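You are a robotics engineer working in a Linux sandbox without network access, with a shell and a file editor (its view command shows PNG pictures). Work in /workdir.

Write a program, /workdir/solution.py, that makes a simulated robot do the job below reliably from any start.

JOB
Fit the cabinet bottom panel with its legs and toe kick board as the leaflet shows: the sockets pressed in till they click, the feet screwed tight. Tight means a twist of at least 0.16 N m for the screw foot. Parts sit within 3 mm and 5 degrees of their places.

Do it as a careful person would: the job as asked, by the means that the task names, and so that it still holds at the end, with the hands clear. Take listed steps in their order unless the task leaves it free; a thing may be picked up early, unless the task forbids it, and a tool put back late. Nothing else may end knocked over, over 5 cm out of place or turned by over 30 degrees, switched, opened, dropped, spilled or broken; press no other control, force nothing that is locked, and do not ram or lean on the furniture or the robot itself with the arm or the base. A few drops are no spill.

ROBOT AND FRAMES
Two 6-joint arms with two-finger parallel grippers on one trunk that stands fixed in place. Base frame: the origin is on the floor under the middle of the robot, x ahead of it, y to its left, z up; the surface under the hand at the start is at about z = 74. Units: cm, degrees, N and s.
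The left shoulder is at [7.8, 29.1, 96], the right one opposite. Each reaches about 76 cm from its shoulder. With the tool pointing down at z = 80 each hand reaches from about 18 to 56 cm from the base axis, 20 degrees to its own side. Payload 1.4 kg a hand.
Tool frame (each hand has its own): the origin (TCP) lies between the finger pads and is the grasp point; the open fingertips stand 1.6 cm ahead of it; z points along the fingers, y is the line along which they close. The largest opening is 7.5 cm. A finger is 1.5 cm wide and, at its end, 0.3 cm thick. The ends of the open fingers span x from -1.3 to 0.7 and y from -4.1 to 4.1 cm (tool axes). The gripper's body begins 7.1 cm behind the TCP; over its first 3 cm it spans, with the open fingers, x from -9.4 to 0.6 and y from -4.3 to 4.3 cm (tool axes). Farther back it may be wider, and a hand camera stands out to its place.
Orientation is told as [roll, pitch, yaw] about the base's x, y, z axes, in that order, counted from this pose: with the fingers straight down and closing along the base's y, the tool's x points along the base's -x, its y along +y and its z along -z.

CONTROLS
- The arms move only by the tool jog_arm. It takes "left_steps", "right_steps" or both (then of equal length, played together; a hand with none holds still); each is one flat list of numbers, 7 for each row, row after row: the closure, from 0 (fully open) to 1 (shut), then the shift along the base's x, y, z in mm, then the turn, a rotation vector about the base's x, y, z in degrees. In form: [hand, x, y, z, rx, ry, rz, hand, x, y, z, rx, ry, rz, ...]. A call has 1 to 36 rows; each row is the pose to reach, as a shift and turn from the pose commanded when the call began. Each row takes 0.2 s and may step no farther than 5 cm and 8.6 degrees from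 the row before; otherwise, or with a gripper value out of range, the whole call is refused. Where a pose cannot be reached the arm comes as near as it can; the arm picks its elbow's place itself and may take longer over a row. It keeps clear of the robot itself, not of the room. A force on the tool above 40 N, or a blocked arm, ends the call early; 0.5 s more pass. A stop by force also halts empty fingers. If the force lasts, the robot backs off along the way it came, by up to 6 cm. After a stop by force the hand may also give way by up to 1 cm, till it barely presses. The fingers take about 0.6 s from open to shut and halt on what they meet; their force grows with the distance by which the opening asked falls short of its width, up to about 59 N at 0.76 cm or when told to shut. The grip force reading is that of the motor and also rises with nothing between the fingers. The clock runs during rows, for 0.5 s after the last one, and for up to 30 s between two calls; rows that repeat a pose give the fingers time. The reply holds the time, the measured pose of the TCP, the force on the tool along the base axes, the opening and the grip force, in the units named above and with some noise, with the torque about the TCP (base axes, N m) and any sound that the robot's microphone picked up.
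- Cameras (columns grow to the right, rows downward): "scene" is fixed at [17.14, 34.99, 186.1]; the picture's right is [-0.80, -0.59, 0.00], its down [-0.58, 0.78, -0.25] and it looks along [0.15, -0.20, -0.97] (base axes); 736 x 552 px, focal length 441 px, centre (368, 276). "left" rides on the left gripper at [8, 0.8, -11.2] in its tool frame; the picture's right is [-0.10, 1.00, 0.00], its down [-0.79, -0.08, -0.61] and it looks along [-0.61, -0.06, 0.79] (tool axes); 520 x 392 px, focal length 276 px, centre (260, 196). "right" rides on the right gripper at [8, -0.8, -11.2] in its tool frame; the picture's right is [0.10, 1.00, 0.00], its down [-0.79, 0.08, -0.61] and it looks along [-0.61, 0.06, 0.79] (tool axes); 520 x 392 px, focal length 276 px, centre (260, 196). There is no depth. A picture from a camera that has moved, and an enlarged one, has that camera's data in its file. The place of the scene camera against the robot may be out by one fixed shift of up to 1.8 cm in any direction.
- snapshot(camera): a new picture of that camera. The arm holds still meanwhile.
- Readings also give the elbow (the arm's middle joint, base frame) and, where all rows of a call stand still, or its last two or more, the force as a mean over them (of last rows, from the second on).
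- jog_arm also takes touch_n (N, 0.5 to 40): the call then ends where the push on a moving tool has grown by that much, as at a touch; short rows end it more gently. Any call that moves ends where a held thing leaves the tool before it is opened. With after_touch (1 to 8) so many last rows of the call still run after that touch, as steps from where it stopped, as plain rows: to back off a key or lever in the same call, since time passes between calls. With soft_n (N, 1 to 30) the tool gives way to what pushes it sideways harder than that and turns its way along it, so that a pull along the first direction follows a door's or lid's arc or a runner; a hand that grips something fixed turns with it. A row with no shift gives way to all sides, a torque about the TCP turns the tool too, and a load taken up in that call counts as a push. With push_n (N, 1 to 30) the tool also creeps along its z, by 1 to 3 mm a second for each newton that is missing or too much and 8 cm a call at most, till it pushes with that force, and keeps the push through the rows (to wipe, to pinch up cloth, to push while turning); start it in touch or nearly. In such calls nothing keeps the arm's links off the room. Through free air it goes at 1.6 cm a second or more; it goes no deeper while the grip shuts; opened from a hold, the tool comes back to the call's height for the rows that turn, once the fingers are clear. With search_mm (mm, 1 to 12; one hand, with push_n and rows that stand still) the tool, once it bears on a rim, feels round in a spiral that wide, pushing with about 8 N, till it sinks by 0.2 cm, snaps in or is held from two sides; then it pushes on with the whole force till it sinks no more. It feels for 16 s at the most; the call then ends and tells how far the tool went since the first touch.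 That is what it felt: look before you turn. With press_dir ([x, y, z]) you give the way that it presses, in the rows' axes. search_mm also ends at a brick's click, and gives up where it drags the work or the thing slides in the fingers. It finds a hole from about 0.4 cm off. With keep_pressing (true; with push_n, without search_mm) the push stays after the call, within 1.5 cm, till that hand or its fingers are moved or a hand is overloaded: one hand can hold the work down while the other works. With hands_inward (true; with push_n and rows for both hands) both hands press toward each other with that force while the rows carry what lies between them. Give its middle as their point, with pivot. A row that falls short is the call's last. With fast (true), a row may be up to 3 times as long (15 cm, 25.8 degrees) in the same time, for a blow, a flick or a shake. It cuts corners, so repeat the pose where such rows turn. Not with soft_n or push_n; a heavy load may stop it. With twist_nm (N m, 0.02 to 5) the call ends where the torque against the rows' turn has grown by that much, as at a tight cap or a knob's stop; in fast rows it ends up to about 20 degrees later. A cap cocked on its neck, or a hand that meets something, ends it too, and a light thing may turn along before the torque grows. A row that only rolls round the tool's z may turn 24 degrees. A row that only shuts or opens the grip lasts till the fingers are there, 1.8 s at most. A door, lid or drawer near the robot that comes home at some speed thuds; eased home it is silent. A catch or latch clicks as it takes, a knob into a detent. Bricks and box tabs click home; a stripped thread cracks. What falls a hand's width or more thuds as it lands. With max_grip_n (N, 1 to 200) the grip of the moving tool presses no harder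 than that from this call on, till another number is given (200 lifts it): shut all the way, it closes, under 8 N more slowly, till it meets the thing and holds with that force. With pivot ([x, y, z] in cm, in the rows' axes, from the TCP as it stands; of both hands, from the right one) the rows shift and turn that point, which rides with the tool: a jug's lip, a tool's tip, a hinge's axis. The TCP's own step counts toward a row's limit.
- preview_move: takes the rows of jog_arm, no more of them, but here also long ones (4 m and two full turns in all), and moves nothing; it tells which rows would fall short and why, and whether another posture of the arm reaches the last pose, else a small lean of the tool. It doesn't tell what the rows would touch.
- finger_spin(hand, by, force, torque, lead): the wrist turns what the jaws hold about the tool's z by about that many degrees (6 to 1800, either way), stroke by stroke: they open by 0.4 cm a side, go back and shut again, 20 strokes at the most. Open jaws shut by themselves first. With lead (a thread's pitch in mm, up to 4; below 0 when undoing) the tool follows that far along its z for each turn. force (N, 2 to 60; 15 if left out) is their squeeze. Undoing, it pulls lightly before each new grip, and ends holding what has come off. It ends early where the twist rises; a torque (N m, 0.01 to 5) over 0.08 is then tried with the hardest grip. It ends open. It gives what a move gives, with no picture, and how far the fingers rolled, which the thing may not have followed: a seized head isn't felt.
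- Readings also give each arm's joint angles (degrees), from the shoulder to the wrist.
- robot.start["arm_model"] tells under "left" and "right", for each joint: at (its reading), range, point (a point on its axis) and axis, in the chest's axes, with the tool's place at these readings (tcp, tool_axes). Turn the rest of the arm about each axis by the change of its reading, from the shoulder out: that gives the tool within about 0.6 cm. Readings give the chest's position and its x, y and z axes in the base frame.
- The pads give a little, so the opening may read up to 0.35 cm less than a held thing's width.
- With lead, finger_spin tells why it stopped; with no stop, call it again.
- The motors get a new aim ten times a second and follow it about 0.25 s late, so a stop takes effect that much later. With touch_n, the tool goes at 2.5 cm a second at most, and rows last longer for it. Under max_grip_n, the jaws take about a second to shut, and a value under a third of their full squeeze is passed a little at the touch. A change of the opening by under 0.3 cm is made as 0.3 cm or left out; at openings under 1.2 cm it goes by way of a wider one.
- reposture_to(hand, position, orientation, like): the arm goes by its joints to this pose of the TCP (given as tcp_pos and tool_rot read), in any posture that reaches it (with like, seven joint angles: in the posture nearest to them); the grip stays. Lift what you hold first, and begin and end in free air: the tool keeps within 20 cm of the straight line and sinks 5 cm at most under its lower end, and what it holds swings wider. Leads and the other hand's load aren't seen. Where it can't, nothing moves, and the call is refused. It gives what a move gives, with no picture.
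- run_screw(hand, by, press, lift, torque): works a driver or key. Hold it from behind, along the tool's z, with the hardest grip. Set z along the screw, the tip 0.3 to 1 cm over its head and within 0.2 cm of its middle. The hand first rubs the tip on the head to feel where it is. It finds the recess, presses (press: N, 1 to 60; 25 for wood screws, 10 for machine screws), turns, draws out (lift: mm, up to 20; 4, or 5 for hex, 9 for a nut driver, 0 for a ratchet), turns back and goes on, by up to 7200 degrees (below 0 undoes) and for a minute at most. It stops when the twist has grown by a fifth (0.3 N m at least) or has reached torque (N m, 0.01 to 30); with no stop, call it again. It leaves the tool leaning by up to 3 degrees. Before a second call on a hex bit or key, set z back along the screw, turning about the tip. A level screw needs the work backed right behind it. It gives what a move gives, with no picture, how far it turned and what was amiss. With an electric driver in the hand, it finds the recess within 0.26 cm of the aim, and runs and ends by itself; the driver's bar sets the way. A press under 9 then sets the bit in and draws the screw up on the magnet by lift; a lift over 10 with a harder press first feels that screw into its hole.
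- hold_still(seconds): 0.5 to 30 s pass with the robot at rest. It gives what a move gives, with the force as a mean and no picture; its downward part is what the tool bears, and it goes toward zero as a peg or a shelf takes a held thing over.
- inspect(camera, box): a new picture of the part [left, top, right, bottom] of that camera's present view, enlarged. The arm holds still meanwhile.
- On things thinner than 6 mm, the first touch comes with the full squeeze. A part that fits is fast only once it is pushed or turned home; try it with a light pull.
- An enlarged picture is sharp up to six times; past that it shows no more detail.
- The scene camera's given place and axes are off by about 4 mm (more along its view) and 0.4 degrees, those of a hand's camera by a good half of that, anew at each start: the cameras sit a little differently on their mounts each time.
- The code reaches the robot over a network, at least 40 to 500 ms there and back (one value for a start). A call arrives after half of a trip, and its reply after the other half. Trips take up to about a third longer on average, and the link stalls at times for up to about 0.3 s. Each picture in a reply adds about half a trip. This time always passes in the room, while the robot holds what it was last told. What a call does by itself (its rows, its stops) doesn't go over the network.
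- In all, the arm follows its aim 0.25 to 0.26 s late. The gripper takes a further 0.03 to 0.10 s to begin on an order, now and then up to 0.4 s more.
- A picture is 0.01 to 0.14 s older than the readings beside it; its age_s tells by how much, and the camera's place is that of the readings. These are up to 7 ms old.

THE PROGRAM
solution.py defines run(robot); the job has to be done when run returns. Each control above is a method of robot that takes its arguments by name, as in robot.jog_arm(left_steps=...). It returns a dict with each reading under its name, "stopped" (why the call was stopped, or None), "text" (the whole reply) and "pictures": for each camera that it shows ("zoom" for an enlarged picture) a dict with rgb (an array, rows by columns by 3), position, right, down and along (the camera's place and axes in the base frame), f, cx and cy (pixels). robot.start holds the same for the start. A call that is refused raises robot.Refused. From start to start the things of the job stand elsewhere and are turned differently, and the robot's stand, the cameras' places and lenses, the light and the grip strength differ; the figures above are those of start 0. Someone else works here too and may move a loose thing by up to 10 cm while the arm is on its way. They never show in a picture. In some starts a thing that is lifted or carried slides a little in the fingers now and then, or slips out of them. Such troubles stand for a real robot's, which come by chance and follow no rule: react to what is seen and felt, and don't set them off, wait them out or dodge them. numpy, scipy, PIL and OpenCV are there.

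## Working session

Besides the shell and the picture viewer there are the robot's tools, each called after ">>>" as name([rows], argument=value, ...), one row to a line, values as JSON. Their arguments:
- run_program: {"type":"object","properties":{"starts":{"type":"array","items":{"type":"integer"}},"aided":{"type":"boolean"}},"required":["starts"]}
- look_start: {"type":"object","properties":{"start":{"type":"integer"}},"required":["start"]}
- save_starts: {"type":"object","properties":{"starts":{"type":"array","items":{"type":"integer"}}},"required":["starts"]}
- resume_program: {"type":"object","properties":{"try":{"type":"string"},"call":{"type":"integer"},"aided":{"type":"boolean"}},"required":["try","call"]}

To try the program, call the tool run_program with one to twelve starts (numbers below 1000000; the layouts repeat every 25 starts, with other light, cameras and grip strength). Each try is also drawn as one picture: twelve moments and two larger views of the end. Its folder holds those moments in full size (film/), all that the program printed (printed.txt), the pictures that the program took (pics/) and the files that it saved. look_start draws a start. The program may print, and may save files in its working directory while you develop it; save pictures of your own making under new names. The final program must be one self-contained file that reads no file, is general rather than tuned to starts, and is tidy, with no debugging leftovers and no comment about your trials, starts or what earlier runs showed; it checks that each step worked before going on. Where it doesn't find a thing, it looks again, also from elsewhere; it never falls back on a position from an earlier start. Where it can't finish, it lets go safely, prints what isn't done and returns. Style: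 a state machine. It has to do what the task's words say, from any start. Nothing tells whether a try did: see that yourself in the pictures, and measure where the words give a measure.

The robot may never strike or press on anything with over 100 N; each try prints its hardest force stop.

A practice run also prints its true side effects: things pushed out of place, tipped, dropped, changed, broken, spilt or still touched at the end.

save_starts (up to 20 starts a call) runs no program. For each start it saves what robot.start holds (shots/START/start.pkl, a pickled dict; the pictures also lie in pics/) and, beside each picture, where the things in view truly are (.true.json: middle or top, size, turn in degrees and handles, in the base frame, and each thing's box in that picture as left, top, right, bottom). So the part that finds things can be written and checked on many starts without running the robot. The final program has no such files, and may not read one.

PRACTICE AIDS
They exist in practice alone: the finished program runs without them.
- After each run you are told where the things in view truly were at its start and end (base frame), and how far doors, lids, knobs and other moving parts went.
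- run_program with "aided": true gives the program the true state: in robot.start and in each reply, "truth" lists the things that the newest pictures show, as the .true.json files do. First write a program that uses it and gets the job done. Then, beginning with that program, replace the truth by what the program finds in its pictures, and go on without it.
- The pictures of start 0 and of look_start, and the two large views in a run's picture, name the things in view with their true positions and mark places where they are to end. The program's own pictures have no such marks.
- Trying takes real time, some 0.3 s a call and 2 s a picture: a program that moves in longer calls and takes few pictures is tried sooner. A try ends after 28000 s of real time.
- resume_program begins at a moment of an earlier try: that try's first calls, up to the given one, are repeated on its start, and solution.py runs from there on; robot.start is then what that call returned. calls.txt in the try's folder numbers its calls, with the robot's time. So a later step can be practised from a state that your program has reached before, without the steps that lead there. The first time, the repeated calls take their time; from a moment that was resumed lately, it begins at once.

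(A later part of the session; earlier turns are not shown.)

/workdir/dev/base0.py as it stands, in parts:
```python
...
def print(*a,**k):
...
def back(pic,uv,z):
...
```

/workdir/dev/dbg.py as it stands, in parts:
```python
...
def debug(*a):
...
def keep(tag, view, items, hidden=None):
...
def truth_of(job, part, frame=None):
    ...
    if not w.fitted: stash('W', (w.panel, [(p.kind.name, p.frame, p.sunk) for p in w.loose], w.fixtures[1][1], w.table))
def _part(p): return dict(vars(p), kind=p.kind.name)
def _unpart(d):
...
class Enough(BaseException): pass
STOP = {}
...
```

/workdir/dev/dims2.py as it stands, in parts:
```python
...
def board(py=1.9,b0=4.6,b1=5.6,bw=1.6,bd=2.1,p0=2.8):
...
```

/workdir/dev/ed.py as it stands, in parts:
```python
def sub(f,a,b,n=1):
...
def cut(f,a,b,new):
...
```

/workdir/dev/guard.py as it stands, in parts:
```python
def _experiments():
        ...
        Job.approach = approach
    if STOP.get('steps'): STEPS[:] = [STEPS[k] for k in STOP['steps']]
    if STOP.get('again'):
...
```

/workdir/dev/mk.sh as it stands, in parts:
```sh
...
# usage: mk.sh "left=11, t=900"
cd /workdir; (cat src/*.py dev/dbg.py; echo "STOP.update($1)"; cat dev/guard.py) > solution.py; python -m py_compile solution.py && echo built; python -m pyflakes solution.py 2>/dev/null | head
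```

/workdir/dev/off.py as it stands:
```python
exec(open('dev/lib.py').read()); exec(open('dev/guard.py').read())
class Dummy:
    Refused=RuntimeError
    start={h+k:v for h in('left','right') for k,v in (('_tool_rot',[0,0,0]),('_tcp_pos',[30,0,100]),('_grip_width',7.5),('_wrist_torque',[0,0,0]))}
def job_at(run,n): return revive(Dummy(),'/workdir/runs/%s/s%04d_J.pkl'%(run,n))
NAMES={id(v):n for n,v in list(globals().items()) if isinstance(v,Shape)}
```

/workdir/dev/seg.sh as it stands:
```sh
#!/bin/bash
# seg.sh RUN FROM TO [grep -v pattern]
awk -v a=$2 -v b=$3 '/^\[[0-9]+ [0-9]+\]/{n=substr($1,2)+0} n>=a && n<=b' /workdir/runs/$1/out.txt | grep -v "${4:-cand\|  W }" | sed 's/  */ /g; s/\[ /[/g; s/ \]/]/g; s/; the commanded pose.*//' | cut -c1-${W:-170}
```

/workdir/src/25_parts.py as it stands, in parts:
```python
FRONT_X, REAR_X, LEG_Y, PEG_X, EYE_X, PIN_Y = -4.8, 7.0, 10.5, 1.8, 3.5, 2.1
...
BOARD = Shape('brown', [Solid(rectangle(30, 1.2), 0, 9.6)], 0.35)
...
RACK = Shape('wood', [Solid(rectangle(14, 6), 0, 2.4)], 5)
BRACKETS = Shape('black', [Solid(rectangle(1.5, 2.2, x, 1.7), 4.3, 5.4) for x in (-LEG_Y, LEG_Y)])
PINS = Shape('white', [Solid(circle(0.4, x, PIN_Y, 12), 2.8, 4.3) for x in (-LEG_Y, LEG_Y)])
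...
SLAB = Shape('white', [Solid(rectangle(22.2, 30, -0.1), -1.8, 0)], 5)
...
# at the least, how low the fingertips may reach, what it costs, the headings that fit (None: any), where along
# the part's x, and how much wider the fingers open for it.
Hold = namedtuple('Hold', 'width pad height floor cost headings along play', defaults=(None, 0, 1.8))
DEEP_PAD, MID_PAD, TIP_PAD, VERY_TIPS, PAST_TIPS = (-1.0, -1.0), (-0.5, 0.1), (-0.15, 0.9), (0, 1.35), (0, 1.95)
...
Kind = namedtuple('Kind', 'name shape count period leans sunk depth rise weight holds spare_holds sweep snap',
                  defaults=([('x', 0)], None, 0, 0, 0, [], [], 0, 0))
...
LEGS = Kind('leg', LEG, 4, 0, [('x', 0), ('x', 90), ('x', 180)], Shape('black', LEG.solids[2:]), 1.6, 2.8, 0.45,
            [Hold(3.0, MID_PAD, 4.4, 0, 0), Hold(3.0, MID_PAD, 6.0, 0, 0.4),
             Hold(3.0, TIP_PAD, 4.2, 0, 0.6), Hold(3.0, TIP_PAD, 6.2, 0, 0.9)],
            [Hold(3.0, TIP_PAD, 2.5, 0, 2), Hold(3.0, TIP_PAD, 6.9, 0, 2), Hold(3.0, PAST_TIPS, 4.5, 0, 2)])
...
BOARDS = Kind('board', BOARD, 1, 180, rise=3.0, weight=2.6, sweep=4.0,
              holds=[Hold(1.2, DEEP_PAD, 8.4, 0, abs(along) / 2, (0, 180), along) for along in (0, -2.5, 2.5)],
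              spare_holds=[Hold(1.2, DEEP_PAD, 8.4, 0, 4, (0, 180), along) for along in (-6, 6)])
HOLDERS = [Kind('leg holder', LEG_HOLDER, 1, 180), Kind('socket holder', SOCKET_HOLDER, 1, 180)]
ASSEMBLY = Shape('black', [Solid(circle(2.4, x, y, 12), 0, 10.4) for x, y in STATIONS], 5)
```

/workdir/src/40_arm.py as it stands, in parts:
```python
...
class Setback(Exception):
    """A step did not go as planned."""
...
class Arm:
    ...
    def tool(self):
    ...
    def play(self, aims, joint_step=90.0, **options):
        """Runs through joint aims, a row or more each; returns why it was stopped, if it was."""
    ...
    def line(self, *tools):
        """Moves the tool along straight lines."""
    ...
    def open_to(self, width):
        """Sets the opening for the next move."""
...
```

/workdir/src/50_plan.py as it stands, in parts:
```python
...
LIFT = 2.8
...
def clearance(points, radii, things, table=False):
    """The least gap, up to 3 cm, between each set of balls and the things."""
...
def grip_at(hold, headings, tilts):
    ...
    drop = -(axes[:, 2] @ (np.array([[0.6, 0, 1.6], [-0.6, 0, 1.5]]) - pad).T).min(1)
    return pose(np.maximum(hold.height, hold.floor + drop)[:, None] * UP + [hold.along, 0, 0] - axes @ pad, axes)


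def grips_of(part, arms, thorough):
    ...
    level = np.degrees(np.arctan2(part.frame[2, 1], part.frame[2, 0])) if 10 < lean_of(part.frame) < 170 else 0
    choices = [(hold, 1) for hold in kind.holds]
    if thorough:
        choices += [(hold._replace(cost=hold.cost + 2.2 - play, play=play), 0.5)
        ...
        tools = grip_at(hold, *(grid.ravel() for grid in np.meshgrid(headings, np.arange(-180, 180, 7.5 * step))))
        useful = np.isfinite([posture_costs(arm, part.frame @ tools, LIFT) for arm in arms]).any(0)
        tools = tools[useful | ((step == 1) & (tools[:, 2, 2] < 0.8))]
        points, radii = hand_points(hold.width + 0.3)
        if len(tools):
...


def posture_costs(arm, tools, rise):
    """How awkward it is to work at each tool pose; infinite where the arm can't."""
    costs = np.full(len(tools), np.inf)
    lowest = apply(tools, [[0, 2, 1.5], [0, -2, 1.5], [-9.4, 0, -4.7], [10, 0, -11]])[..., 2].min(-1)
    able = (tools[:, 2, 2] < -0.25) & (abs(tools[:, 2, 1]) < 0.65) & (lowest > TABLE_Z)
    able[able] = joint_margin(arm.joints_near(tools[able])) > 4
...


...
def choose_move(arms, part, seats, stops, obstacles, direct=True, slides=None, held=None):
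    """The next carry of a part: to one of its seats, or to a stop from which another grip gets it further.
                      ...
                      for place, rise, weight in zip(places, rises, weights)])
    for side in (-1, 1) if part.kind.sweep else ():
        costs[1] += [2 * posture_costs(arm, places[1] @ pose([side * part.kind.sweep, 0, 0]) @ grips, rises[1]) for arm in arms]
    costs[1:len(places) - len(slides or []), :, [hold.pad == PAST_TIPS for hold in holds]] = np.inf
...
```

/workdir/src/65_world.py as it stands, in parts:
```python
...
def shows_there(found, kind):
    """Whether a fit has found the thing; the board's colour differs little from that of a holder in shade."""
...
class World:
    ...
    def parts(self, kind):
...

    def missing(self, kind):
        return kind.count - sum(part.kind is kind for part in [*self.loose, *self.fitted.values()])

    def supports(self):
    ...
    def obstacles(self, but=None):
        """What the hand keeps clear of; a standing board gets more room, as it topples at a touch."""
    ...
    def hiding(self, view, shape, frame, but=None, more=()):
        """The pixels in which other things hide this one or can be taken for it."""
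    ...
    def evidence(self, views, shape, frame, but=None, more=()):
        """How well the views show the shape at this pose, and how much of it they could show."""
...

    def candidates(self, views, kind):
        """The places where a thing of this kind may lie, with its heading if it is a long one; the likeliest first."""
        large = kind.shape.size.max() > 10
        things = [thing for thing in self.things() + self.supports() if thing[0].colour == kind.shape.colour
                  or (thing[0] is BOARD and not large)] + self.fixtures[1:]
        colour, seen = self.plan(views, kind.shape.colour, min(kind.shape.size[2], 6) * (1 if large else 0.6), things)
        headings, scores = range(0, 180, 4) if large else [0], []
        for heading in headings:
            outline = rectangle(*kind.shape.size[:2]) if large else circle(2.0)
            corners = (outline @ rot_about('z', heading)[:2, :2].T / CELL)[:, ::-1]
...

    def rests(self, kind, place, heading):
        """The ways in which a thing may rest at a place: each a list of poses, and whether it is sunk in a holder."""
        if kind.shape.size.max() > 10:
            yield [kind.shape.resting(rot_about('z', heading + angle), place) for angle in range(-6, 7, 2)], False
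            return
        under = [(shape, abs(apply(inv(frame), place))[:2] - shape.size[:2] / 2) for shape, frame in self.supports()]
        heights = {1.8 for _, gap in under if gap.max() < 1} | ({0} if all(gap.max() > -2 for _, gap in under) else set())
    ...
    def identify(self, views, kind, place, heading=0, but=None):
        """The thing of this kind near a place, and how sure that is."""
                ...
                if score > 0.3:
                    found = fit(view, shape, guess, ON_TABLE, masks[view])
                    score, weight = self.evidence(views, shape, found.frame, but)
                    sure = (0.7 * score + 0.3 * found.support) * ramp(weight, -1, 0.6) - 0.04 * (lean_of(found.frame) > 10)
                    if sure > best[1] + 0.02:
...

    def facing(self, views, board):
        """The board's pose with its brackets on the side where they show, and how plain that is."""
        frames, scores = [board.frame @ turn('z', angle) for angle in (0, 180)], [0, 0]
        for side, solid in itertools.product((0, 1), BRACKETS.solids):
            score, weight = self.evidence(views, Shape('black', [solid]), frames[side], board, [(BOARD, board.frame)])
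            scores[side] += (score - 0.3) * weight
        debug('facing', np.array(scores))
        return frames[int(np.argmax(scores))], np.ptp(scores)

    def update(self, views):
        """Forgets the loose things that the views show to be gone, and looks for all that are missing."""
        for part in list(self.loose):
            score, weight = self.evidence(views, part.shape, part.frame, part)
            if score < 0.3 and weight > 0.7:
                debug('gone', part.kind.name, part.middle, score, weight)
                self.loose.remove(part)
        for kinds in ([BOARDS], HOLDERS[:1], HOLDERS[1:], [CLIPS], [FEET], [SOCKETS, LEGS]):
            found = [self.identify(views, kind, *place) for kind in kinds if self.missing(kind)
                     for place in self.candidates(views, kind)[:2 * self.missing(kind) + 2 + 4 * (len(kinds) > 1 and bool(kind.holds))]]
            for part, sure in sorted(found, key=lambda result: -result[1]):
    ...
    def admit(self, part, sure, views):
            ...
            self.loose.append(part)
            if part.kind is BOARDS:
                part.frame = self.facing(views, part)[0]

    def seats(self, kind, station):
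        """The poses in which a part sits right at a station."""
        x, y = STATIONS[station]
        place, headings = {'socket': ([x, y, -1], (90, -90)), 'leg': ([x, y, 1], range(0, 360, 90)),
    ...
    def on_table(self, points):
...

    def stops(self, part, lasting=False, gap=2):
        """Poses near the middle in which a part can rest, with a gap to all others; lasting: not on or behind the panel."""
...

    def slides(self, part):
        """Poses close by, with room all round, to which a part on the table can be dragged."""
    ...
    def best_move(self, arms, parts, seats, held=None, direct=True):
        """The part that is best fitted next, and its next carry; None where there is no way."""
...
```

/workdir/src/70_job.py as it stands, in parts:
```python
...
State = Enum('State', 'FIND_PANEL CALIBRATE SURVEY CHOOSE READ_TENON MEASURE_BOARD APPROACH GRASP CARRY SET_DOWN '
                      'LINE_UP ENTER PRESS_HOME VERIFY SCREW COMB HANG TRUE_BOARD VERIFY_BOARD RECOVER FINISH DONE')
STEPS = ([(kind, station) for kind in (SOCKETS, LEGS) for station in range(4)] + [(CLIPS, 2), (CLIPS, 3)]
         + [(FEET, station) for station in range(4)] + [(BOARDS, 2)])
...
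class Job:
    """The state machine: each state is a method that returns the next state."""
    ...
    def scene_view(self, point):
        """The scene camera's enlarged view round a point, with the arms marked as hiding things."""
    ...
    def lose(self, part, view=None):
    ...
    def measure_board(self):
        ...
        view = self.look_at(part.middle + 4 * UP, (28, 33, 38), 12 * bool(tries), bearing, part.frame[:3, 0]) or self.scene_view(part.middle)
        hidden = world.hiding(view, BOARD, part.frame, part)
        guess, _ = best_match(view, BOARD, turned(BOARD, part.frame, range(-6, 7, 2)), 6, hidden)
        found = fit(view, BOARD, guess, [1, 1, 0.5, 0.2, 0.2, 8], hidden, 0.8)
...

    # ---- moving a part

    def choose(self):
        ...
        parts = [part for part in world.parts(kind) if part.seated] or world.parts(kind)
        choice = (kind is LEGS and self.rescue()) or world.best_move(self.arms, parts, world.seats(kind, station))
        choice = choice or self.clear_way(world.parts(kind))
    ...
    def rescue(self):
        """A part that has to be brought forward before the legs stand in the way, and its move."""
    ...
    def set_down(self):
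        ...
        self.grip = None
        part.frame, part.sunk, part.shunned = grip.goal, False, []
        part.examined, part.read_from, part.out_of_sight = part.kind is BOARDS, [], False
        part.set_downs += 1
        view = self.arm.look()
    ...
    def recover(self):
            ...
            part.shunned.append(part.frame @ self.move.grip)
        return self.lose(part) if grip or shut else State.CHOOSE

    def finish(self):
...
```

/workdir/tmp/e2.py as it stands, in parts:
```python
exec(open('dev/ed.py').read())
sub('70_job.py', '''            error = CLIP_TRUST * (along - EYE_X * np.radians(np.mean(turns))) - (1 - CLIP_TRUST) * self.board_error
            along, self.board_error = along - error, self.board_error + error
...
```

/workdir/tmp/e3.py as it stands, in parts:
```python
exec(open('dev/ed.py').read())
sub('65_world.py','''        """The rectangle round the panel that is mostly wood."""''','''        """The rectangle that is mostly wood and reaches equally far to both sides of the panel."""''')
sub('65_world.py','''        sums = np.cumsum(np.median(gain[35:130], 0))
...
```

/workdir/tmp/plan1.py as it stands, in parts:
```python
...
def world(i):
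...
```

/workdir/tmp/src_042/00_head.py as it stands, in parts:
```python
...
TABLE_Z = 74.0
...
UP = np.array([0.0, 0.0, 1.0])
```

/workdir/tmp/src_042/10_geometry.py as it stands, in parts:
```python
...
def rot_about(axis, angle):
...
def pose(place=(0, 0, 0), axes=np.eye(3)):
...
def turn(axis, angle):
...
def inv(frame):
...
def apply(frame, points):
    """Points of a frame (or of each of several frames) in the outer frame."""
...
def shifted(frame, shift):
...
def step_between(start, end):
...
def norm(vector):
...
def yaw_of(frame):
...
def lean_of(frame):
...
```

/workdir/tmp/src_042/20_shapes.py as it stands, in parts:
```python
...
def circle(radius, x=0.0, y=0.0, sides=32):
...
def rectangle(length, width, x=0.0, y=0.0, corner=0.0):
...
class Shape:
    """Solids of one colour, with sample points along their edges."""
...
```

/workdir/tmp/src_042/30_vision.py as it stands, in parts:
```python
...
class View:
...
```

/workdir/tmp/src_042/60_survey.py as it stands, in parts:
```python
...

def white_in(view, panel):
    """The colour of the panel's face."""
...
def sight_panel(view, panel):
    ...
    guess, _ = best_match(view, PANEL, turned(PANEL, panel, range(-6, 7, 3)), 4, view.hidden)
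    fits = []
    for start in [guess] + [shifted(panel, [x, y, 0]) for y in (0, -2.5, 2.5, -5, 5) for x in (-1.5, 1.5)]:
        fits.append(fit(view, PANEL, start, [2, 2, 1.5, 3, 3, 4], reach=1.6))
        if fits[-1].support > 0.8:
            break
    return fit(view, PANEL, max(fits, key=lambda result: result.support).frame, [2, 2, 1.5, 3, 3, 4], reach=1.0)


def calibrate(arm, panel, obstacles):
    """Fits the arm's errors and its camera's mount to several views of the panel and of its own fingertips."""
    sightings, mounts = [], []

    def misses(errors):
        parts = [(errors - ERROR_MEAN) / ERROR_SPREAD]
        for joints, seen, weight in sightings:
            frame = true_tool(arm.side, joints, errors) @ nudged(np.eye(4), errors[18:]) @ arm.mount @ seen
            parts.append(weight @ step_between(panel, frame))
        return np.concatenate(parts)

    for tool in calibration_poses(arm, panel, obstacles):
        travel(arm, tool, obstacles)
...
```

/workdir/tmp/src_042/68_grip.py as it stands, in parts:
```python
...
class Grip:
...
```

```bash
cd /workdir && ls runs/042_start217 | grep -v "^k0\|^s0" ; ls runs/042_start217/film; W=190 dev/seg.sh 042_start217 655 760 | cut -c1-190 | head -70; grep -il "left the tool" runs/*/out.txt
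```

```text
calls.txt
film
film.png
out.txt
pics
printed.txt
solution.py
00_0s.png
01_54s.png
02_105s.png
03_175s.png
04_292s.png
05_462s.png
06_633s.png
07_867s.png
08_1070s.png
09_1320s.png
10_1544s.png
11_1848s.png
[657 1343] == CHOOSE ('board', 2)
[657 1343] move board [43.24 -31.78 78.91] lean 1 False right (1.2, (-1.0, -1.0), 8.4, 0) tilt 1 cost 5.0 False [25.13 -24.84 74.]
[657 1343] == MEASURE_BOARD ('board', 2)
[658 1346] resync right False [-0.36 -0.38 -0.14 0.32 -0.23 -0.64]
[660 1347] measure [-0.03 -0.11 0.39 -0.14 0.03 -0.54] 0.92 1.00 0.82 [43.21 -31.88 79.3] 
[660 1347] facing [0.3 -0.6]
[660 1347] yaw -9.7
[660 1347] == CHOOSE ('board', 2)
[660 1347] move board [43.25 -31.92 79.3] lean 0 False right (1.2, (-1.0, -1.0), 8.4, 0) tilt 0 cost 5.0 False [25.13 -24.84 74.]
[660 1347] == APPROACH ('board', 2)
[662 1351] seen [0.02 0.09 -0. -0.51 0.09 0.07] 0.92 0.50 0.76 
[662 1351] == GRASP ('board', 2)
[664 1354] grasp [0.05 -0.09 0.11 0.03 -0.34 0.04] 1.18 [0.02 -0.05 -0.01 0.22 0.03 -0.06]
[665 1355] lifted [-0.09 0.02 -0.02 0.17 0.25 -0.06] F -0.0
[665 1355] == CARRY ('board', 2)
[666 1357] reply jog_arm {'stopped': 'stopped in row 7 (right hand): the held thing left the tool
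[666 1357] SETBACK the right arm was stopped: stopped in row 7 (right hand): the held thing left the tool
[666 1357] == RECOVER ('board', 2)
[669 1361] == SURVEY ('board', 2)
[671 1362] panel [-0.1 -0.03 -0.05 0.02 0.01 0.02] 1.00 0.09 -0.08 
[673 1366] panel [0.2 -0.23 -0.04 0.02 0.02 -0.07] 0.97 0.11 0.40 
[675 1371] panel [0. 0. 0. 0. 0. 0.] 0.00 0.00 0.00 
[677 1375] panel [0.05 -0. 0.01 0.01 -0.01 -0.06] 0.99 0.21 0.46 
[679 1380] panel [-0.04 -0.09 -0.04 0.02 0.05 -0.21] 1.00 0.05 0.02 
[681 1385] panel [-0.12 -0.08 -0.05 0.01 0.04 -0.08] 1.00 0.15 0.39 
[683 1390] panel [-0.05 0.05 0.17 0.27 0.02 0.37] 0.93 0.22 0.84 
[685 1395] panel [0.29 0.03 0.02 0. 0. -0.41] 1.00 0.19 0.40 
[685 1395] facing [-0.77 -0.55]
[685 1395] missing {}
[685 1395] == CHOOSE ('board', 2)
[685 1395] move board [29.52 -37. 78.81] lean 1 False right (1.2, (-1.0, -1.0), 8.4, 0) tilt 1 cost 5.0 False [25.27 -25.04 74.]
[685 1395] == MEASURE_BOARD ('board', 2)
[687 1402] measure [0.81 -0.31 -0.26 0.04 -0.16 0.34] 0.38 1.00 0.56 [30.32 -37.31 78.56] 
[687 1402] facing [-0. -0.58]
[687 1402] yaw -47.6
[687 1402] == CHOOSE ('board', 2)
[687 1402] move board [30.25 -37.25 78.8] lean 0 False right (1.2, (-1.0, -1.0), 8.4, 0) tilt 0 cost 5.1 False [37.72 -14.98 75.8]
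[687 1402] == APPROACH ('board', 2)
[689 1405] seen [-0.24 -0.22 0. 0. -0. -0.52] 0.41 0.56 0.44 
[689 1405] == GRASP ('board', 2)
[691 1408] grasp [0.01 0.13 0.01 -0.09 -0.51 0.18] 0.0 [-0.16 0.15 -0.06 -0.16 0.07 0.18]
[691 1408] SETBACK the fingers missed the board
[691 1408] == RECOVER ('board', 2)
[694 1412] == SURVEY ('board', 2)
[696 1414] panel [0. 0. 0. 0. 0. 0.] 0.00 0.00 0.00 
[698 1417] panel [-0.25 0.01 -0.12 0.05 0.06 -0.25] 0.92 0.04 -0.12 
[700 1422] panel [0. 0. 0. 0. 0. 0.] 0.00 0.00 0.00 
[702 1428] panel [0. 0. 0. 0. 0. 0.] 0.00 0.00 0.00 
[704 1433] panel [-0.37 0.14 -0.05 0.02 -0.02 0.17] 1.00 0.16 0.07 
[706 1439] panel [0.3 -0.14 -0.2 -0.04 -0.11 -0.42] 1.00 0.14 0.15 
[708 1445] panel [-0.12 0.34 0.07 0.05 0.01 0.49] 0.81 0.29 0.67 
[710 1450] panel [0.2 -0.32 -0.07 0.03 0.01 -0.29] 1.00 0.19 0.43 
[714 1462] panel [-0.48 0.25 0.04 0.05 0.08 0.16] 0.98 0.49 0.75 
[716 1467] panel [0.4 -0.05 0.02 -0.04 -0. 0.27] 1.00 0.13 0.55 
[716 1467] facing [-0.04 -0.73]
[716 1467] missing {}
[716 1467] == CHOOSE ('board', 2)
[716 1467] move board [34.14 -31.44 79.4] lean 2 False right (1.2, (-1.0, -1.0), 8.4, 0) tilt 14 cost 0.6 True [30.12 10.15 75.8]
[716 1467] == MEASURE_BOARD ('board', 2)
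[719 1478] measure [-0.91 -1.81 -0.13 0. -0. 0.37] 0.25 0.92 0.50 [33.23 -33.25 79.26] 
[719 1478] == SURVEY ('board', 2)
[721 1480] panel [-0.36 -0.11 -0.04 0.02 -0.01 -0.19] 1.00 0.06 0.29 
[723 1484] panel [0. 0. 0. 0. 0. 0.] 0.00 0.00 0.00 
[725 1488] panel [0. 0. 0. 0. 0. 0.] 0.00 0.00 0.00 
[727 1492] panel [0. 0. 0. 0. 0. 0.] 0.00 0.00 0.00 
[729 1496] panel [-0.32 -0.11 -0.03 0.01 0. -0.2] 0.98 0.15 0.08 
[731 1501] panel [0.33 -0.13 -0.19 -0.06 -0.13 -0.41] 0.98 0.14 0.18 
[733 1506] panel [-0.06 0.26 0.13 0.06 0.02 0.43] 0.86 0.29 0.67 
[735 1511] panel [0.16 -0.24 -0.05 0.03 0. -0.25] 1.00 0.19 0.40 
[739 1521] panel [-0.5 0.25 0.02 0.04 0.11 0.12] 0.99 0.49 0.78 
runs/022_start6/out.txt
runs/024_start3/out.txt
runs/042_start217/out.txt
```

```bash
cd /workdir && for r in 022_start6 024_start3; do grep -B6 "left the tool" runs/$r/out.txt | cut -c1-170 | grep -i "move\|==\|left the" | head -6; done; python - <<'E'
import glob,sys
sys.path.insert(0,'tmp')
f=sorted(glob.glob('runs/042_start217/pics/*'))
print([x.split('/')[-1] for x in f if x.endswith('png') and 660<=int(x.split('/')[-1][:3])<=720])
print(len(f),f[-3:])
E
grep -c "" runs/042_start217/calls.txt; sed -n 660,672p runs/042_start217/calls.txt | cut -c1-150
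```

```text
[680 1413] == APPROACH ('board', 2)
[682 1415] == GRASP ('board', 2)
[686 1420] == CARRY ('board', 2)
[687 1423]    reply jog_arm {'stopped': 'stopped in row 7 (right hand): the held thing left the tool; the commanded pose is now the measured one'}
[687 1423] SETBACK the right arm was stopped: stopped in row 7 (right hand): the held thing left the tool; the commanded pose is now the measured one
[624 1413] == RECOVER ('foot', 2)
[626 1415] == CARRY ('foot', 2)
[627 1431]    reply jog_arm {'stopped': 'stopped in row 24 (left hand): the held thing left the tool; the commanded pose is now the measured one'}
[627 1431] SETBACK the left arm was stopped: stopped in row 24 (left hand): the held thing left the tool; the commanded pose is now the measured one
['716_right.png', '718_right.png']
402 ['runs/042_start217/pics/929_left.png', 'runs/042_start217/pics/932_right.json', 'runs/042_start217/pics/932_right.png']
871
660 1347.0 s snapshot
661 1350.6 s jog_arm
662 1350.7 s snapshot
663 1352.6 s jog_arm
664 1353.8 s jog_arm
665 1355.1 s jog_arm
666 1357.1 s jog_arm
667 1358.4 s jog_arm
668 1359.9 s jog_arm
669 1360.9 s reposture_to
670 1362.5 s jog_arm
671 1362.7 s snapshot
672 1366.0 s jog_arm
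```

View /workdir/runs/042_start217/film/11_1848s.png

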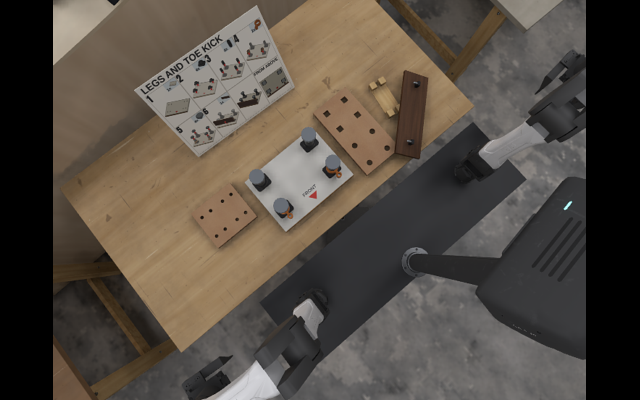

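```bash
cd /workdir && cp -r src tmp/src_043pre && python - <<'E'
exec(open('dev/ed.py').read())
# holds
sub('25_parts.py','''# the part's x, and how much wider the fingers open for it.
Hold = namedtuple('Hold', 'width pad height floor cost headings along play', defaults=(None, 0, 1.8))''',
'''# the part's x, how much wider the fingers open for it, and where along the part's y.
Hold = namedtuple('Hold', 'width pad height floor cost headings along play across', defaults=(None, 0, 1.8, 0))''')
sub('25_parts.py','''HOLDERS = [Kind(''','''# A fallen board is taken by a bracket if it lies on its back, and by its raised edge if it lies on its brackets.
FALLEN_HOLDS = ([Hold(1.5, TIP_PAD, 4.85, -9, 4, (90, -90), along, 2.6, 1.9) for along in (-LEG_Y, LEG_Y)]
                + [Hold(1.2, DEEP_PAD, 8.6, 0, 4 + abs(along) / 3, (0, 180), along, 2.6) for along in (-7, 0, 7)])
HOLDERS = [Kind(''')
sub('50_plan.py',"[hold.along, 0, 0]","[hold.along, hold.across, 0]")
sub('50_plan.py','''    choices = [(hold, 1) for hold in kind.holds]
''','''    choices = [(hold, 1) for hold in kind.holds] + [(hold, 0.5) for hold in FALLEN_HOLDS if part.fallen]
''')
sub('50_plan.py','''        useful = np.isfinite([posture_costs(arm, part.frame @ tools, LIFT) for arm in arms]).any(0)
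        tools = tools[useful | ((step == 1) & (tools[:, 2, 2] < 0.8))]
''','''        useful = np.isfinite([posture_costs(arm, part.frame @ tools, LIFT, part.fallen) for arm in arms]).any(0)
        tools = tools[useful | ((step == 1 or hold.across > 0) & (tools[:, 2, 2] < 0.8))]
''')
sub('50_plan.py','''def posture_costs(arm, tools, rise):
    """How awkward it is to work at each tool pose; infinite where the arm can't."""''','''def posture_costs(arm, tools, rise, sideways=False):
    """How awkward it is to work at each tool pose; infinite where the arm can't.  sideways: one finger may lie over the other."""''')
sub('50_plan.py',"(abs(tools[:, 2, 1]) < 0.65) &","(sideways | (abs(tools[:, 2, 1]) < 0.65)) &")
sub('50_plan.py','''    for side in (-1, 1) if part.kind.sweep else ():
''','''    if part.fallen:
        costs[0] = [posture_costs(arm, part.frame @ grips, LIFT, sideways=True) + extra for arm in arms]
        costs[1:len(seats) + 1, :, [hold.across > 0 for hold in holds]] = np.inf
    for side in (-1, 1) if part.kind.sweep else ():
''')
# world
cut('65_world.py','''    def stops(self, part''','''    def slides(''','''    def free_places(self, part, sole, lasting, gap):
        """Level places near the middle for a part's sole, with a gap to all others; lasting: not on or behind the panel."""
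        long = part.kind is BOARDS
        places = apply(self.panel, [[x, y, -1.8] for x in np.arange(-15.5, 8 if lasting else 21, 2.5) for y in np.arange(-45, 46, 2.5)])
        frames = pose(places[:, None], rot_about('z', np.arange(0, 180, 15) if long else [0])).reshape(-1, 4, 4)
        points = apply(frames, sole)
        level = (clearance(points + UP, 0, self.supports() + self.lumps) > 1.2) & self.on_table(points)
        for support, frame in self.supports():
            if long != (support is SLAB) and (long or not lasting):
                inside = (abs(apply(inv(frame) @ frames, sole / 2)[..., :2]) < (support.size[:2] / 2 - 0.5 if long else 6)).all((1, 2))
                frames[inside, 2, 3] += 1.8
                level |= inside
        frames = frames[level & (clearance(points + UP, 0, self.lumps) > 0)]
        if not len(frames):
            return []
        body = np.concatenate([sole + height * UP for height in np.linspace(1, part.kind.shape.size[2], 3)])
        room = clearance(apply(frames, body), gap, self.obstacles(part).others + [(ASSEMBLY, self.panel)] * lasting)
        frames = frames[room > 0]
        costs, chosen = norm(frames[:, :2, 3] - self.panel[:2, 3] * [0.9, 0.6]) / 8 - room[room > 0], []
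        while len(chosen) < (36 if long else 8) and np.isfinite(costs).any():
            chosen.append(frames[costs.argmin()])
            costs[norm(frames[:, :3, 3] - chosen[-1][:3, 3]) + 25 * norm(frames[:, :3, 0] - chosen[-1][:3, 0]) < (14 if long else 9)] = np.inf
        return chosen

    def stops(self, part, lasting=False, gap=2):
        """Poses in which a part can rest for a while; a fallen board may also be laid on its back."""
        shape, lean, lying = part.kind.shape, lean_of(part.frame), rot_about('x', 90)
        if part.kind is BOARDS:
            edge, headings = np.c_[np.linspace(-16, 16, 13), np.zeros((13, 2))], (0, 180)
            ways = [(edge, [np.eye(3)])] + [(np.concatenate([edge + [0, y, 0] for y in (-4, 0, 4)]), [lying])] * bool(part.fallen)
        else:
            radius, headings = norm((shape.corners - shape.middle)[:, :2 if lean < 20 else 3]).max(), range(0, 360, 30)
            leans = [np.eye(3)] + [part.frame[:3, :3]] * bool(20 < lean < 150) + [lying] * bool(lean > 110)
            ways = [(np.c_[circle(radius, sides=8), np.zeros(8)], leans)]
        return [shape.resting(frame[:3, :3] @ rot_about('z', heading) @ axes, frame[:3, 3]) for sole, leans in ways
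                for frame in self.free_places(part, sole, lasting, gap) for axes in leans for heading in headings]

''')
sub('65_world.py','''    def missing(self, kind):''','''    def may_have_fallen(self, kind):
        return kind is BOARDS and any(part.kind is BOARDS for part in self.missed)

    def missing(self, kind):''')
sub('65_world.py','''    def candidates(self, views, kind):
        """The places where a thing of this kind may lie, with its heading if it is a long one; the likeliest first."""
        large = kind.shape.size.max() > 10
''','''    def candidates(self, views, kind, flat=False):
        """The places where a thing of this kind may lie, with its heading if it is a long one; the likeliest first."""
        large, size = kind.shape.size.max() > 10, kind.shape.size[[0, 2, 1] if flat else [0, 1, 2]]
''')
sub('65_world.py',"min(kind.shape.size[2], 6) * (1 if large else 0.6), things)","min(size[2], 6) * (1 if large else 0.6), things)")
sub('65_world.py',"outline = rectangle(*kind.shape.size[:2]) if large","outline = rectangle(*size[:2]) if large")
sub('65_world.py','''            yield [kind.shape.resting(rot_about('z', heading + angle), place) for angle in range(-6, 7, 2)], False
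            return
''','''            for lean in (0, 90, 63, -63, 35, -35) if self.may_have_fallen(kind) else (0,):
                yield [kind.shape.resting(axes, place) for axes in rot_about('z', heading + np.arange(-6, 7, 2)) @ rot_about('x', lean)], False
            return
''')
sub('65_world.py','''                    found = fit(view, shape, guess, ON_TABLE, masks[view])
                    score, weight = self.evidence(views, shape, found.frame, but)
''','''                    found = (fit_fallen(view, guess, masks[view]) if kind is BOARDS and lean_of(guess) > 8
                             else fit(view, shape, guess, ON_TABLE, masks[view]))
                    score, weight = self.evidence(views, shape, found.frame, but)
''')
cut('65_world.py','''    def facing(self''','''    def update(''','''    def facing(self, views, board):
        """The board's pose with its brackets and pins where they show, and how plain that is."""
        fallen, middle = self.may_have_fallen(BOARDS), pose(BOARD.middle)
        flips = [np.eye(4), turn('z', 180)] + [turn('x', 180), turn('y', 180)] * fallen
        frames = board.frame @ middle @ np.array(flips) @ inv(middle)
        scores = frames[:, 2, 2] / 20
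        for k, frame in enumerate(frames):
            for shape, covers in [(BRACKETS, [BOARD])] + [(PINS, [BOARD, BRACKETS])] * fallen:
                for solid in shape.solids:
                    score, weight = self.evidence(views, Shape(shape.colour, [solid]), frame, board, [(cover, frame) for cover in covers])
                    scores[k] += (score - 0.3) * weight
        debug('facing', scores)
        return frames[scores.argmax()], np.ptp(np.sort(scores)[-2:])

''')
sub('65_world.py','''            found = [self.identify(views, kind, *place) for kind in kinds if self.missing(kind)
                     for place in self.candidates(views, kind)[:2''','''            found = [self.identify(views, kind, *place) for kind in kinds if self.missing(kind) for flat in {False, self.may_have_fallen(kind)}
                     for place in self.candidates(views, kind, flat)[:2''')
sub('60_survey.py','''def white_in(view, panel):''','''def fit_fallen(view, frame, hidden):
    """The board near a pose in which it lies or leans on something."""
    for reach in (1.6, 0.6):
        found = fit(view, BOARD, frame, [2, 2, 1.2, 8, 8, 8], hidden, reach)
        frame = found.frame
    return found._replace(frame=shifted(frame, max(TABLE_Z - apply(frame, BOARD.corners)[:, 2].min(), 0) * UP))


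def white_in(view, panel):''')
# job
cut('70_job.py','''        hidden = world.hiding(view, BOARD, part.frame, part)
        guess, _ = best_match(view, BOARD, turned(BOARD, part.frame, range(-6, 7, 2)), 6''','''    # ---- moving a part''','''        fits = []
        for frames, _ in world.rests(BOARDS, np.r_[part.middle[:2], apply(part.frame, BOARD.corners)[:, 2].min()], yaw_of(part.frame)):
            hidden = world.hiding(view, BOARD, frames[3], part)
            guess, _ = best_match(view, BOARD, frames, 6, hidden)
            fits.append(fit_fallen(view, guess, hidden) if fits else fit(view, BOARD, guess, [1, 1, 0.5, 0.2, 0.2, 8], hidden, 0.8))
        found = max(fits, key=lambda result: result.support + result.score + 0.2 * (result is fits[0]))
        debug('  measure', step_between(part.frame, found.frame), '%.2f %.2f %.2f' % found[2:], apply(found.frame, BOARD.middle), ['%.0f %.2f %.2f' % (lean_of(f.frame), f.support, f.score) for f in fits], truth_of(self, part))
        keep('measure', view, [(BOARD, found.frame)], hidden)
        if shows_there(found, BOARDS):
            part.frame = upright(found.frame, max(found.frame[2, 3], TABLE_Z)) if lean_of(found.frame) < 8 else found.frame
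        elif not part.confirmed:
            return self.lose(part, view)
        part.read_from.append(view)
        part.frame, plain = world.facing(part.read_from, part)
        debug('  yaw %.1f lean %.1f yz %.2f' % (yaw_of(part.frame), lean_of(part.frame), part.frame[2, 1]))
        keep('facing', view, part.things)
        part.examined = (plain > 0.5 and found.cover > 0.85) or tries > 1
        return State.CHOOSE

''')
sub('70_job.py','''        choice = (kind is LEGS and self.rescue())''','''        if kind is BOARDS and not parts[0].examined:
            self.part = parts[0]
            return State.MEASURE_BOARD
        choice = (kind is LEGS and self.rescue())''')
sub('70_job.py','''        if part.kind is BOARDS:
            guess = before @''','''        if part.fallen:
            found = fit(view, BOARD, before, [0.2, 0.2, 0.1, 0.5, 0.5, 0.5], hidden, 0.6)
        elif part.kind is BOARDS:
            guess = before @''')
sub('70_job.py','''        if part.kind is BOARDS:
            grip.move_by([0, 0, 2], [0, 0, 0.6])
            grip.stand_level()
        elif grip.hold.pad != PAST_TIPS:
            grip.refit(grip.arm.look(), world)
''','''        if part.kind is BOARDS and lean_of(grip.goal) < 8:
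            grip.move_by([0, 0, 2], [0, 0, 0.6])
            grip.stand_level()
        elif part.kind is BOARDS:
            grip.arm.line(grip.tool_for(1.5))
            grip.press(-0.1, 2, 6, (0, 0))
        elif grip.hold.pad != PAST_TIPS:
            grip.refit(grip.arm.look(), world)
''')
sub('70_job.py','''        part.frame, part.sunk, part.shunned = grip.goal, False, []
        part.examined, part.read_from, part.out_of_sight = part.kind is BOARDS, [], False
''','''        part.frame, part.sunk, part.shunned = grip.goal, False, []
        part.examined, part.read_from, part.out_of_sight = part.kind is BOARDS and not world.may_have_fallen(BOARDS), [], False
''')
sub('70_job.py','''        return self.lose(part) if grip or shut else State.CHOOSE
''','''        if not (grip or shut):
            return State.CHOOSE
        return self.lose(part, self.scene_view(part.middle) if part.kind is BOARDS else None)
''')
# dev harness
sub('dev/dbg.py',"def _part(p): return dict(vars(p), kind=p.kind.name)","def _part(p): return dict(vars(p), kind=p.kind.name, read_from=[] if p.kind is BOARDS else p.read_from)")
sub('dev/guard.py','''    if STOP.get('steps'):''','''    if STOP.get('drop'):
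        STEPS[:] = STEPS[-1:]; plain_choose, plain_down = Job.choose, Job.set_down; rng = np.random.default_rng(int(time.time()))
        def choose(self):
            w = self.world; boards = w.parts(BOARDS); STOP['dropping'] = False
            if boards and boards[0].examined and not boards[0].fallen:
                part = boards[0]; debug('  STANDING', part.middle, truth_of(self, part)); part.set_downs = 0
                if not STOP['drop']: print('recovered'); raise Enough()
                for gap in (9, 7, 5, 3):
                    stops = w.stops(part, False, gap); stops = [s for s in stops if s[2, 3] < 75 or gap < 5]; rng.shuffle(stops)
                    for k in range(0, len(stops), 3):
                        move = choose_move(self.arms, part, stops[k:k + 3], [], w.obstacles(part))
                        if move and move.cost < 5:
                            self.part, self.move = part, move._replace(final=False); STOP['dropping'] = True; STOP['drop'] -= 1
                            return State.APPROACH
                print('no place to drop'); raise Enough()
            return plain_choose(self)
        def set_down(self):
            if not STOP['dropping']: return plain_down(self)
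            g = self.grip; way = STOP.get('way') or rng.choice([-1, 1]); debug('  DROP', way, g.goal[:3, 3], yaw_of(g.goal))
            g.arm.line(g.tool_at(np.r_[4 * UP, 12 * way * g.goal[:3, 0]])); g.arm.weight = 0; g.arm.open_to(7.5); g.arm.play([g.arm.aim] * 3)
            g.arm.line(shifted(g.arm.tool, 4 * UP)); self.setbacks = 0
            raise Setback('dropped')
        Job.choose, Job.set_down = choose, set_down
    if STOP.get('steps'):''')
E
sh dev/mk.sh "t=520, drop=2, setbacks=6, views=('measure',)"
```

```text
built
```

```bash
cd /workdir && cat > tmp/c2.py <<'E'
exec(open('dev/off.py').read())
import time
j=job_at('042_start217',657); w=j.world; b=w.parts(BOARDS)[0]; print(w.panel[:3,3], [(p.kind.name,p.middle) for p in w.loose])
w.racks=[(RACK, upright(b.frame, TABLE_Z))]
rng=np.random.default_rng(0)
for lean in (90,-63,180):
  for place,head in (([29,-37],-47),([29,-37],133),([24,0],90),([24,0],-90),([30,35],0),([30,35],180),([45,40],90),([45,40],-90)):
    b.frame=BOARD.resting(rot_about('z',head)@rot_about('x',lean),[*place,TABLE_Z]); b.examined=True
    t=time.time(); r=w.best_move(j.arms,[b],w.seats(BOARDS,2))
    if r:
        m=r[1]; tool=b.frame@m.grip; t2=m.target@m.grip
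        print(lean,place,head,m.arm.name,'w',m.hold.width,'along',m.hold.along,'cost %.1f'%m.cost,'tilt %.0f -> %.0f'%(lean_of(tool@turn('x',180)),lean_of(t2@turn('x',180))),'to',m.target[:3,3],'lean %.0f yaw %.0f'%(lean_of(m.target),yaw_of(m.target)),'%.1f s'%(time.time()-t))
    else: print(lean,place,head,None,'%.1f s'%(time.time()-t))
E
python tmp/c2.py
```

```text
[40.3 10.3 75.8] [('board', array([ 43.24, -31.78,  78.91])), ('leg holder', array([ 40.98, -16.15,  74.77])), ('socket holder', array([47.27, 37.57, 74.77]))]
90 [29, -37] -47 right w 1.5 along 10.5 cost 10.2 tilt 45 -> 45 to [ 45.01 -12.15  75.8 ] lean 0 yaw -165 0.5 s
90 [29, -37] 133 right w 1.5 along 10.5 cost 10.6 tilt 34 -> 56 to [37.49 -9.73 75.8 ] lean 0 yaw 180 0.5 s
90 [24, 0] 90 left w 1.5 along 10.5 cost 12.7 tilt 30 -> 60 to [32.05 37.73 74.  ] lean 0 yaw 60 0.6 s
90 [24, 0] -90 left w 1.5 along -10.5 cost 20.0 tilt 19 -> 19 to [39.41 57.6  74.6 ] lean 90 yaw 0 0.8 s
90 [30, 35] 0 left w 1.5 along 10.5 cost 19.0 tilt 0 -> 0 to [39.02 54.01 74.6 ] lean 90 yaw -105 0.7 s
90 [30, 35] 180 left w 1.5 along -10.5 cost 14.8 tilt 37 -> 53 to [37.49 -9.73 75.8 ] lean 0 yaw 0 0.5 s
90 [45, 40] 90 left w 1.5 along 10.5 cost 18.1 tilt 8 -> 8 to [40.28 51.88 74.6 ] lean 90 yaw -135 0.6 s
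90 [45, 40] -90 left w 1.5 along -10.5 cost 10.3 tilt 49 -> 41 to [44.43 50.34 74.  ] lean 0 yaw 30 0.5 s
-63 [29, -37] -47 left w 1.2 along -7 cost 20.0 tilt 65 -> 23 to [24.85  5.16 74.  ] lean 0 yaw -90 0.5 s
-63 [29, -37] 133 right w 1.2 along -7 cost 19.4 tilt 64 -> 11 to [ 25.13 -24.84  74.  ] lean 0 yaw -90 0.6 s
-63 [24, 0] 90 None 2.0 s
-63 [24, 0] -90 None 0.9 s
-63 [30, 35] 0 left w 1.2 along 2.5 cost 15.3 tilt 64 -> 15 to [24.85  5.16 74.  ] lean 0 yaw -90 0.6 s
-63 [30, 35] 180 None 2.9 s
-63 [45, 40] 90 left w 1.2 along 6 cost 16.9 tilt 64 -> 11 to [24.71 20.16 74.  ] lean 0 yaw -90 1.6 s
-63 [45, 40] -90 None 0.9 s
180 [29, -37] -47 right w 1.5 along 10.5 cost 19.4 tilt 41 -> 49 to [ 37.54 -19.52  76.4 ] lean 90 yaw 180 0.6 s
180 [29, -37] 133 right w 1.5 along 10.5 cost 20.1 tilt 38 -> 53 to [ 37.54 -19.52  76.4 ] lean 90 yaw 180 0.5 s
180 [24, 0] 90 right w 1.5 along -10.5 cost 32.3 tilt 11 -> 11 to [22.95 -3.93 83.6 ] lean 180 yaw 90 1.6 s
180 [24, 0] -90 None 1.8 s
180 [30, 35] 0 None 1.5 s
180 [30, 35] 180 left w 1.5 along -10.5 cost 21.3 tilt 38 -> 53 to [37.54 -9.92 76.4 ] lean 90 yaw 0 0.7 s
180 [45, 40] 90 None 1.1 s
180 [45, 40] -90 left w 1.5 along -10.5 cost 21.4 tilt 52 -> 38 to [41.98 59.5  74.6 ] lean 90 yaw 30 0.7 s
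```

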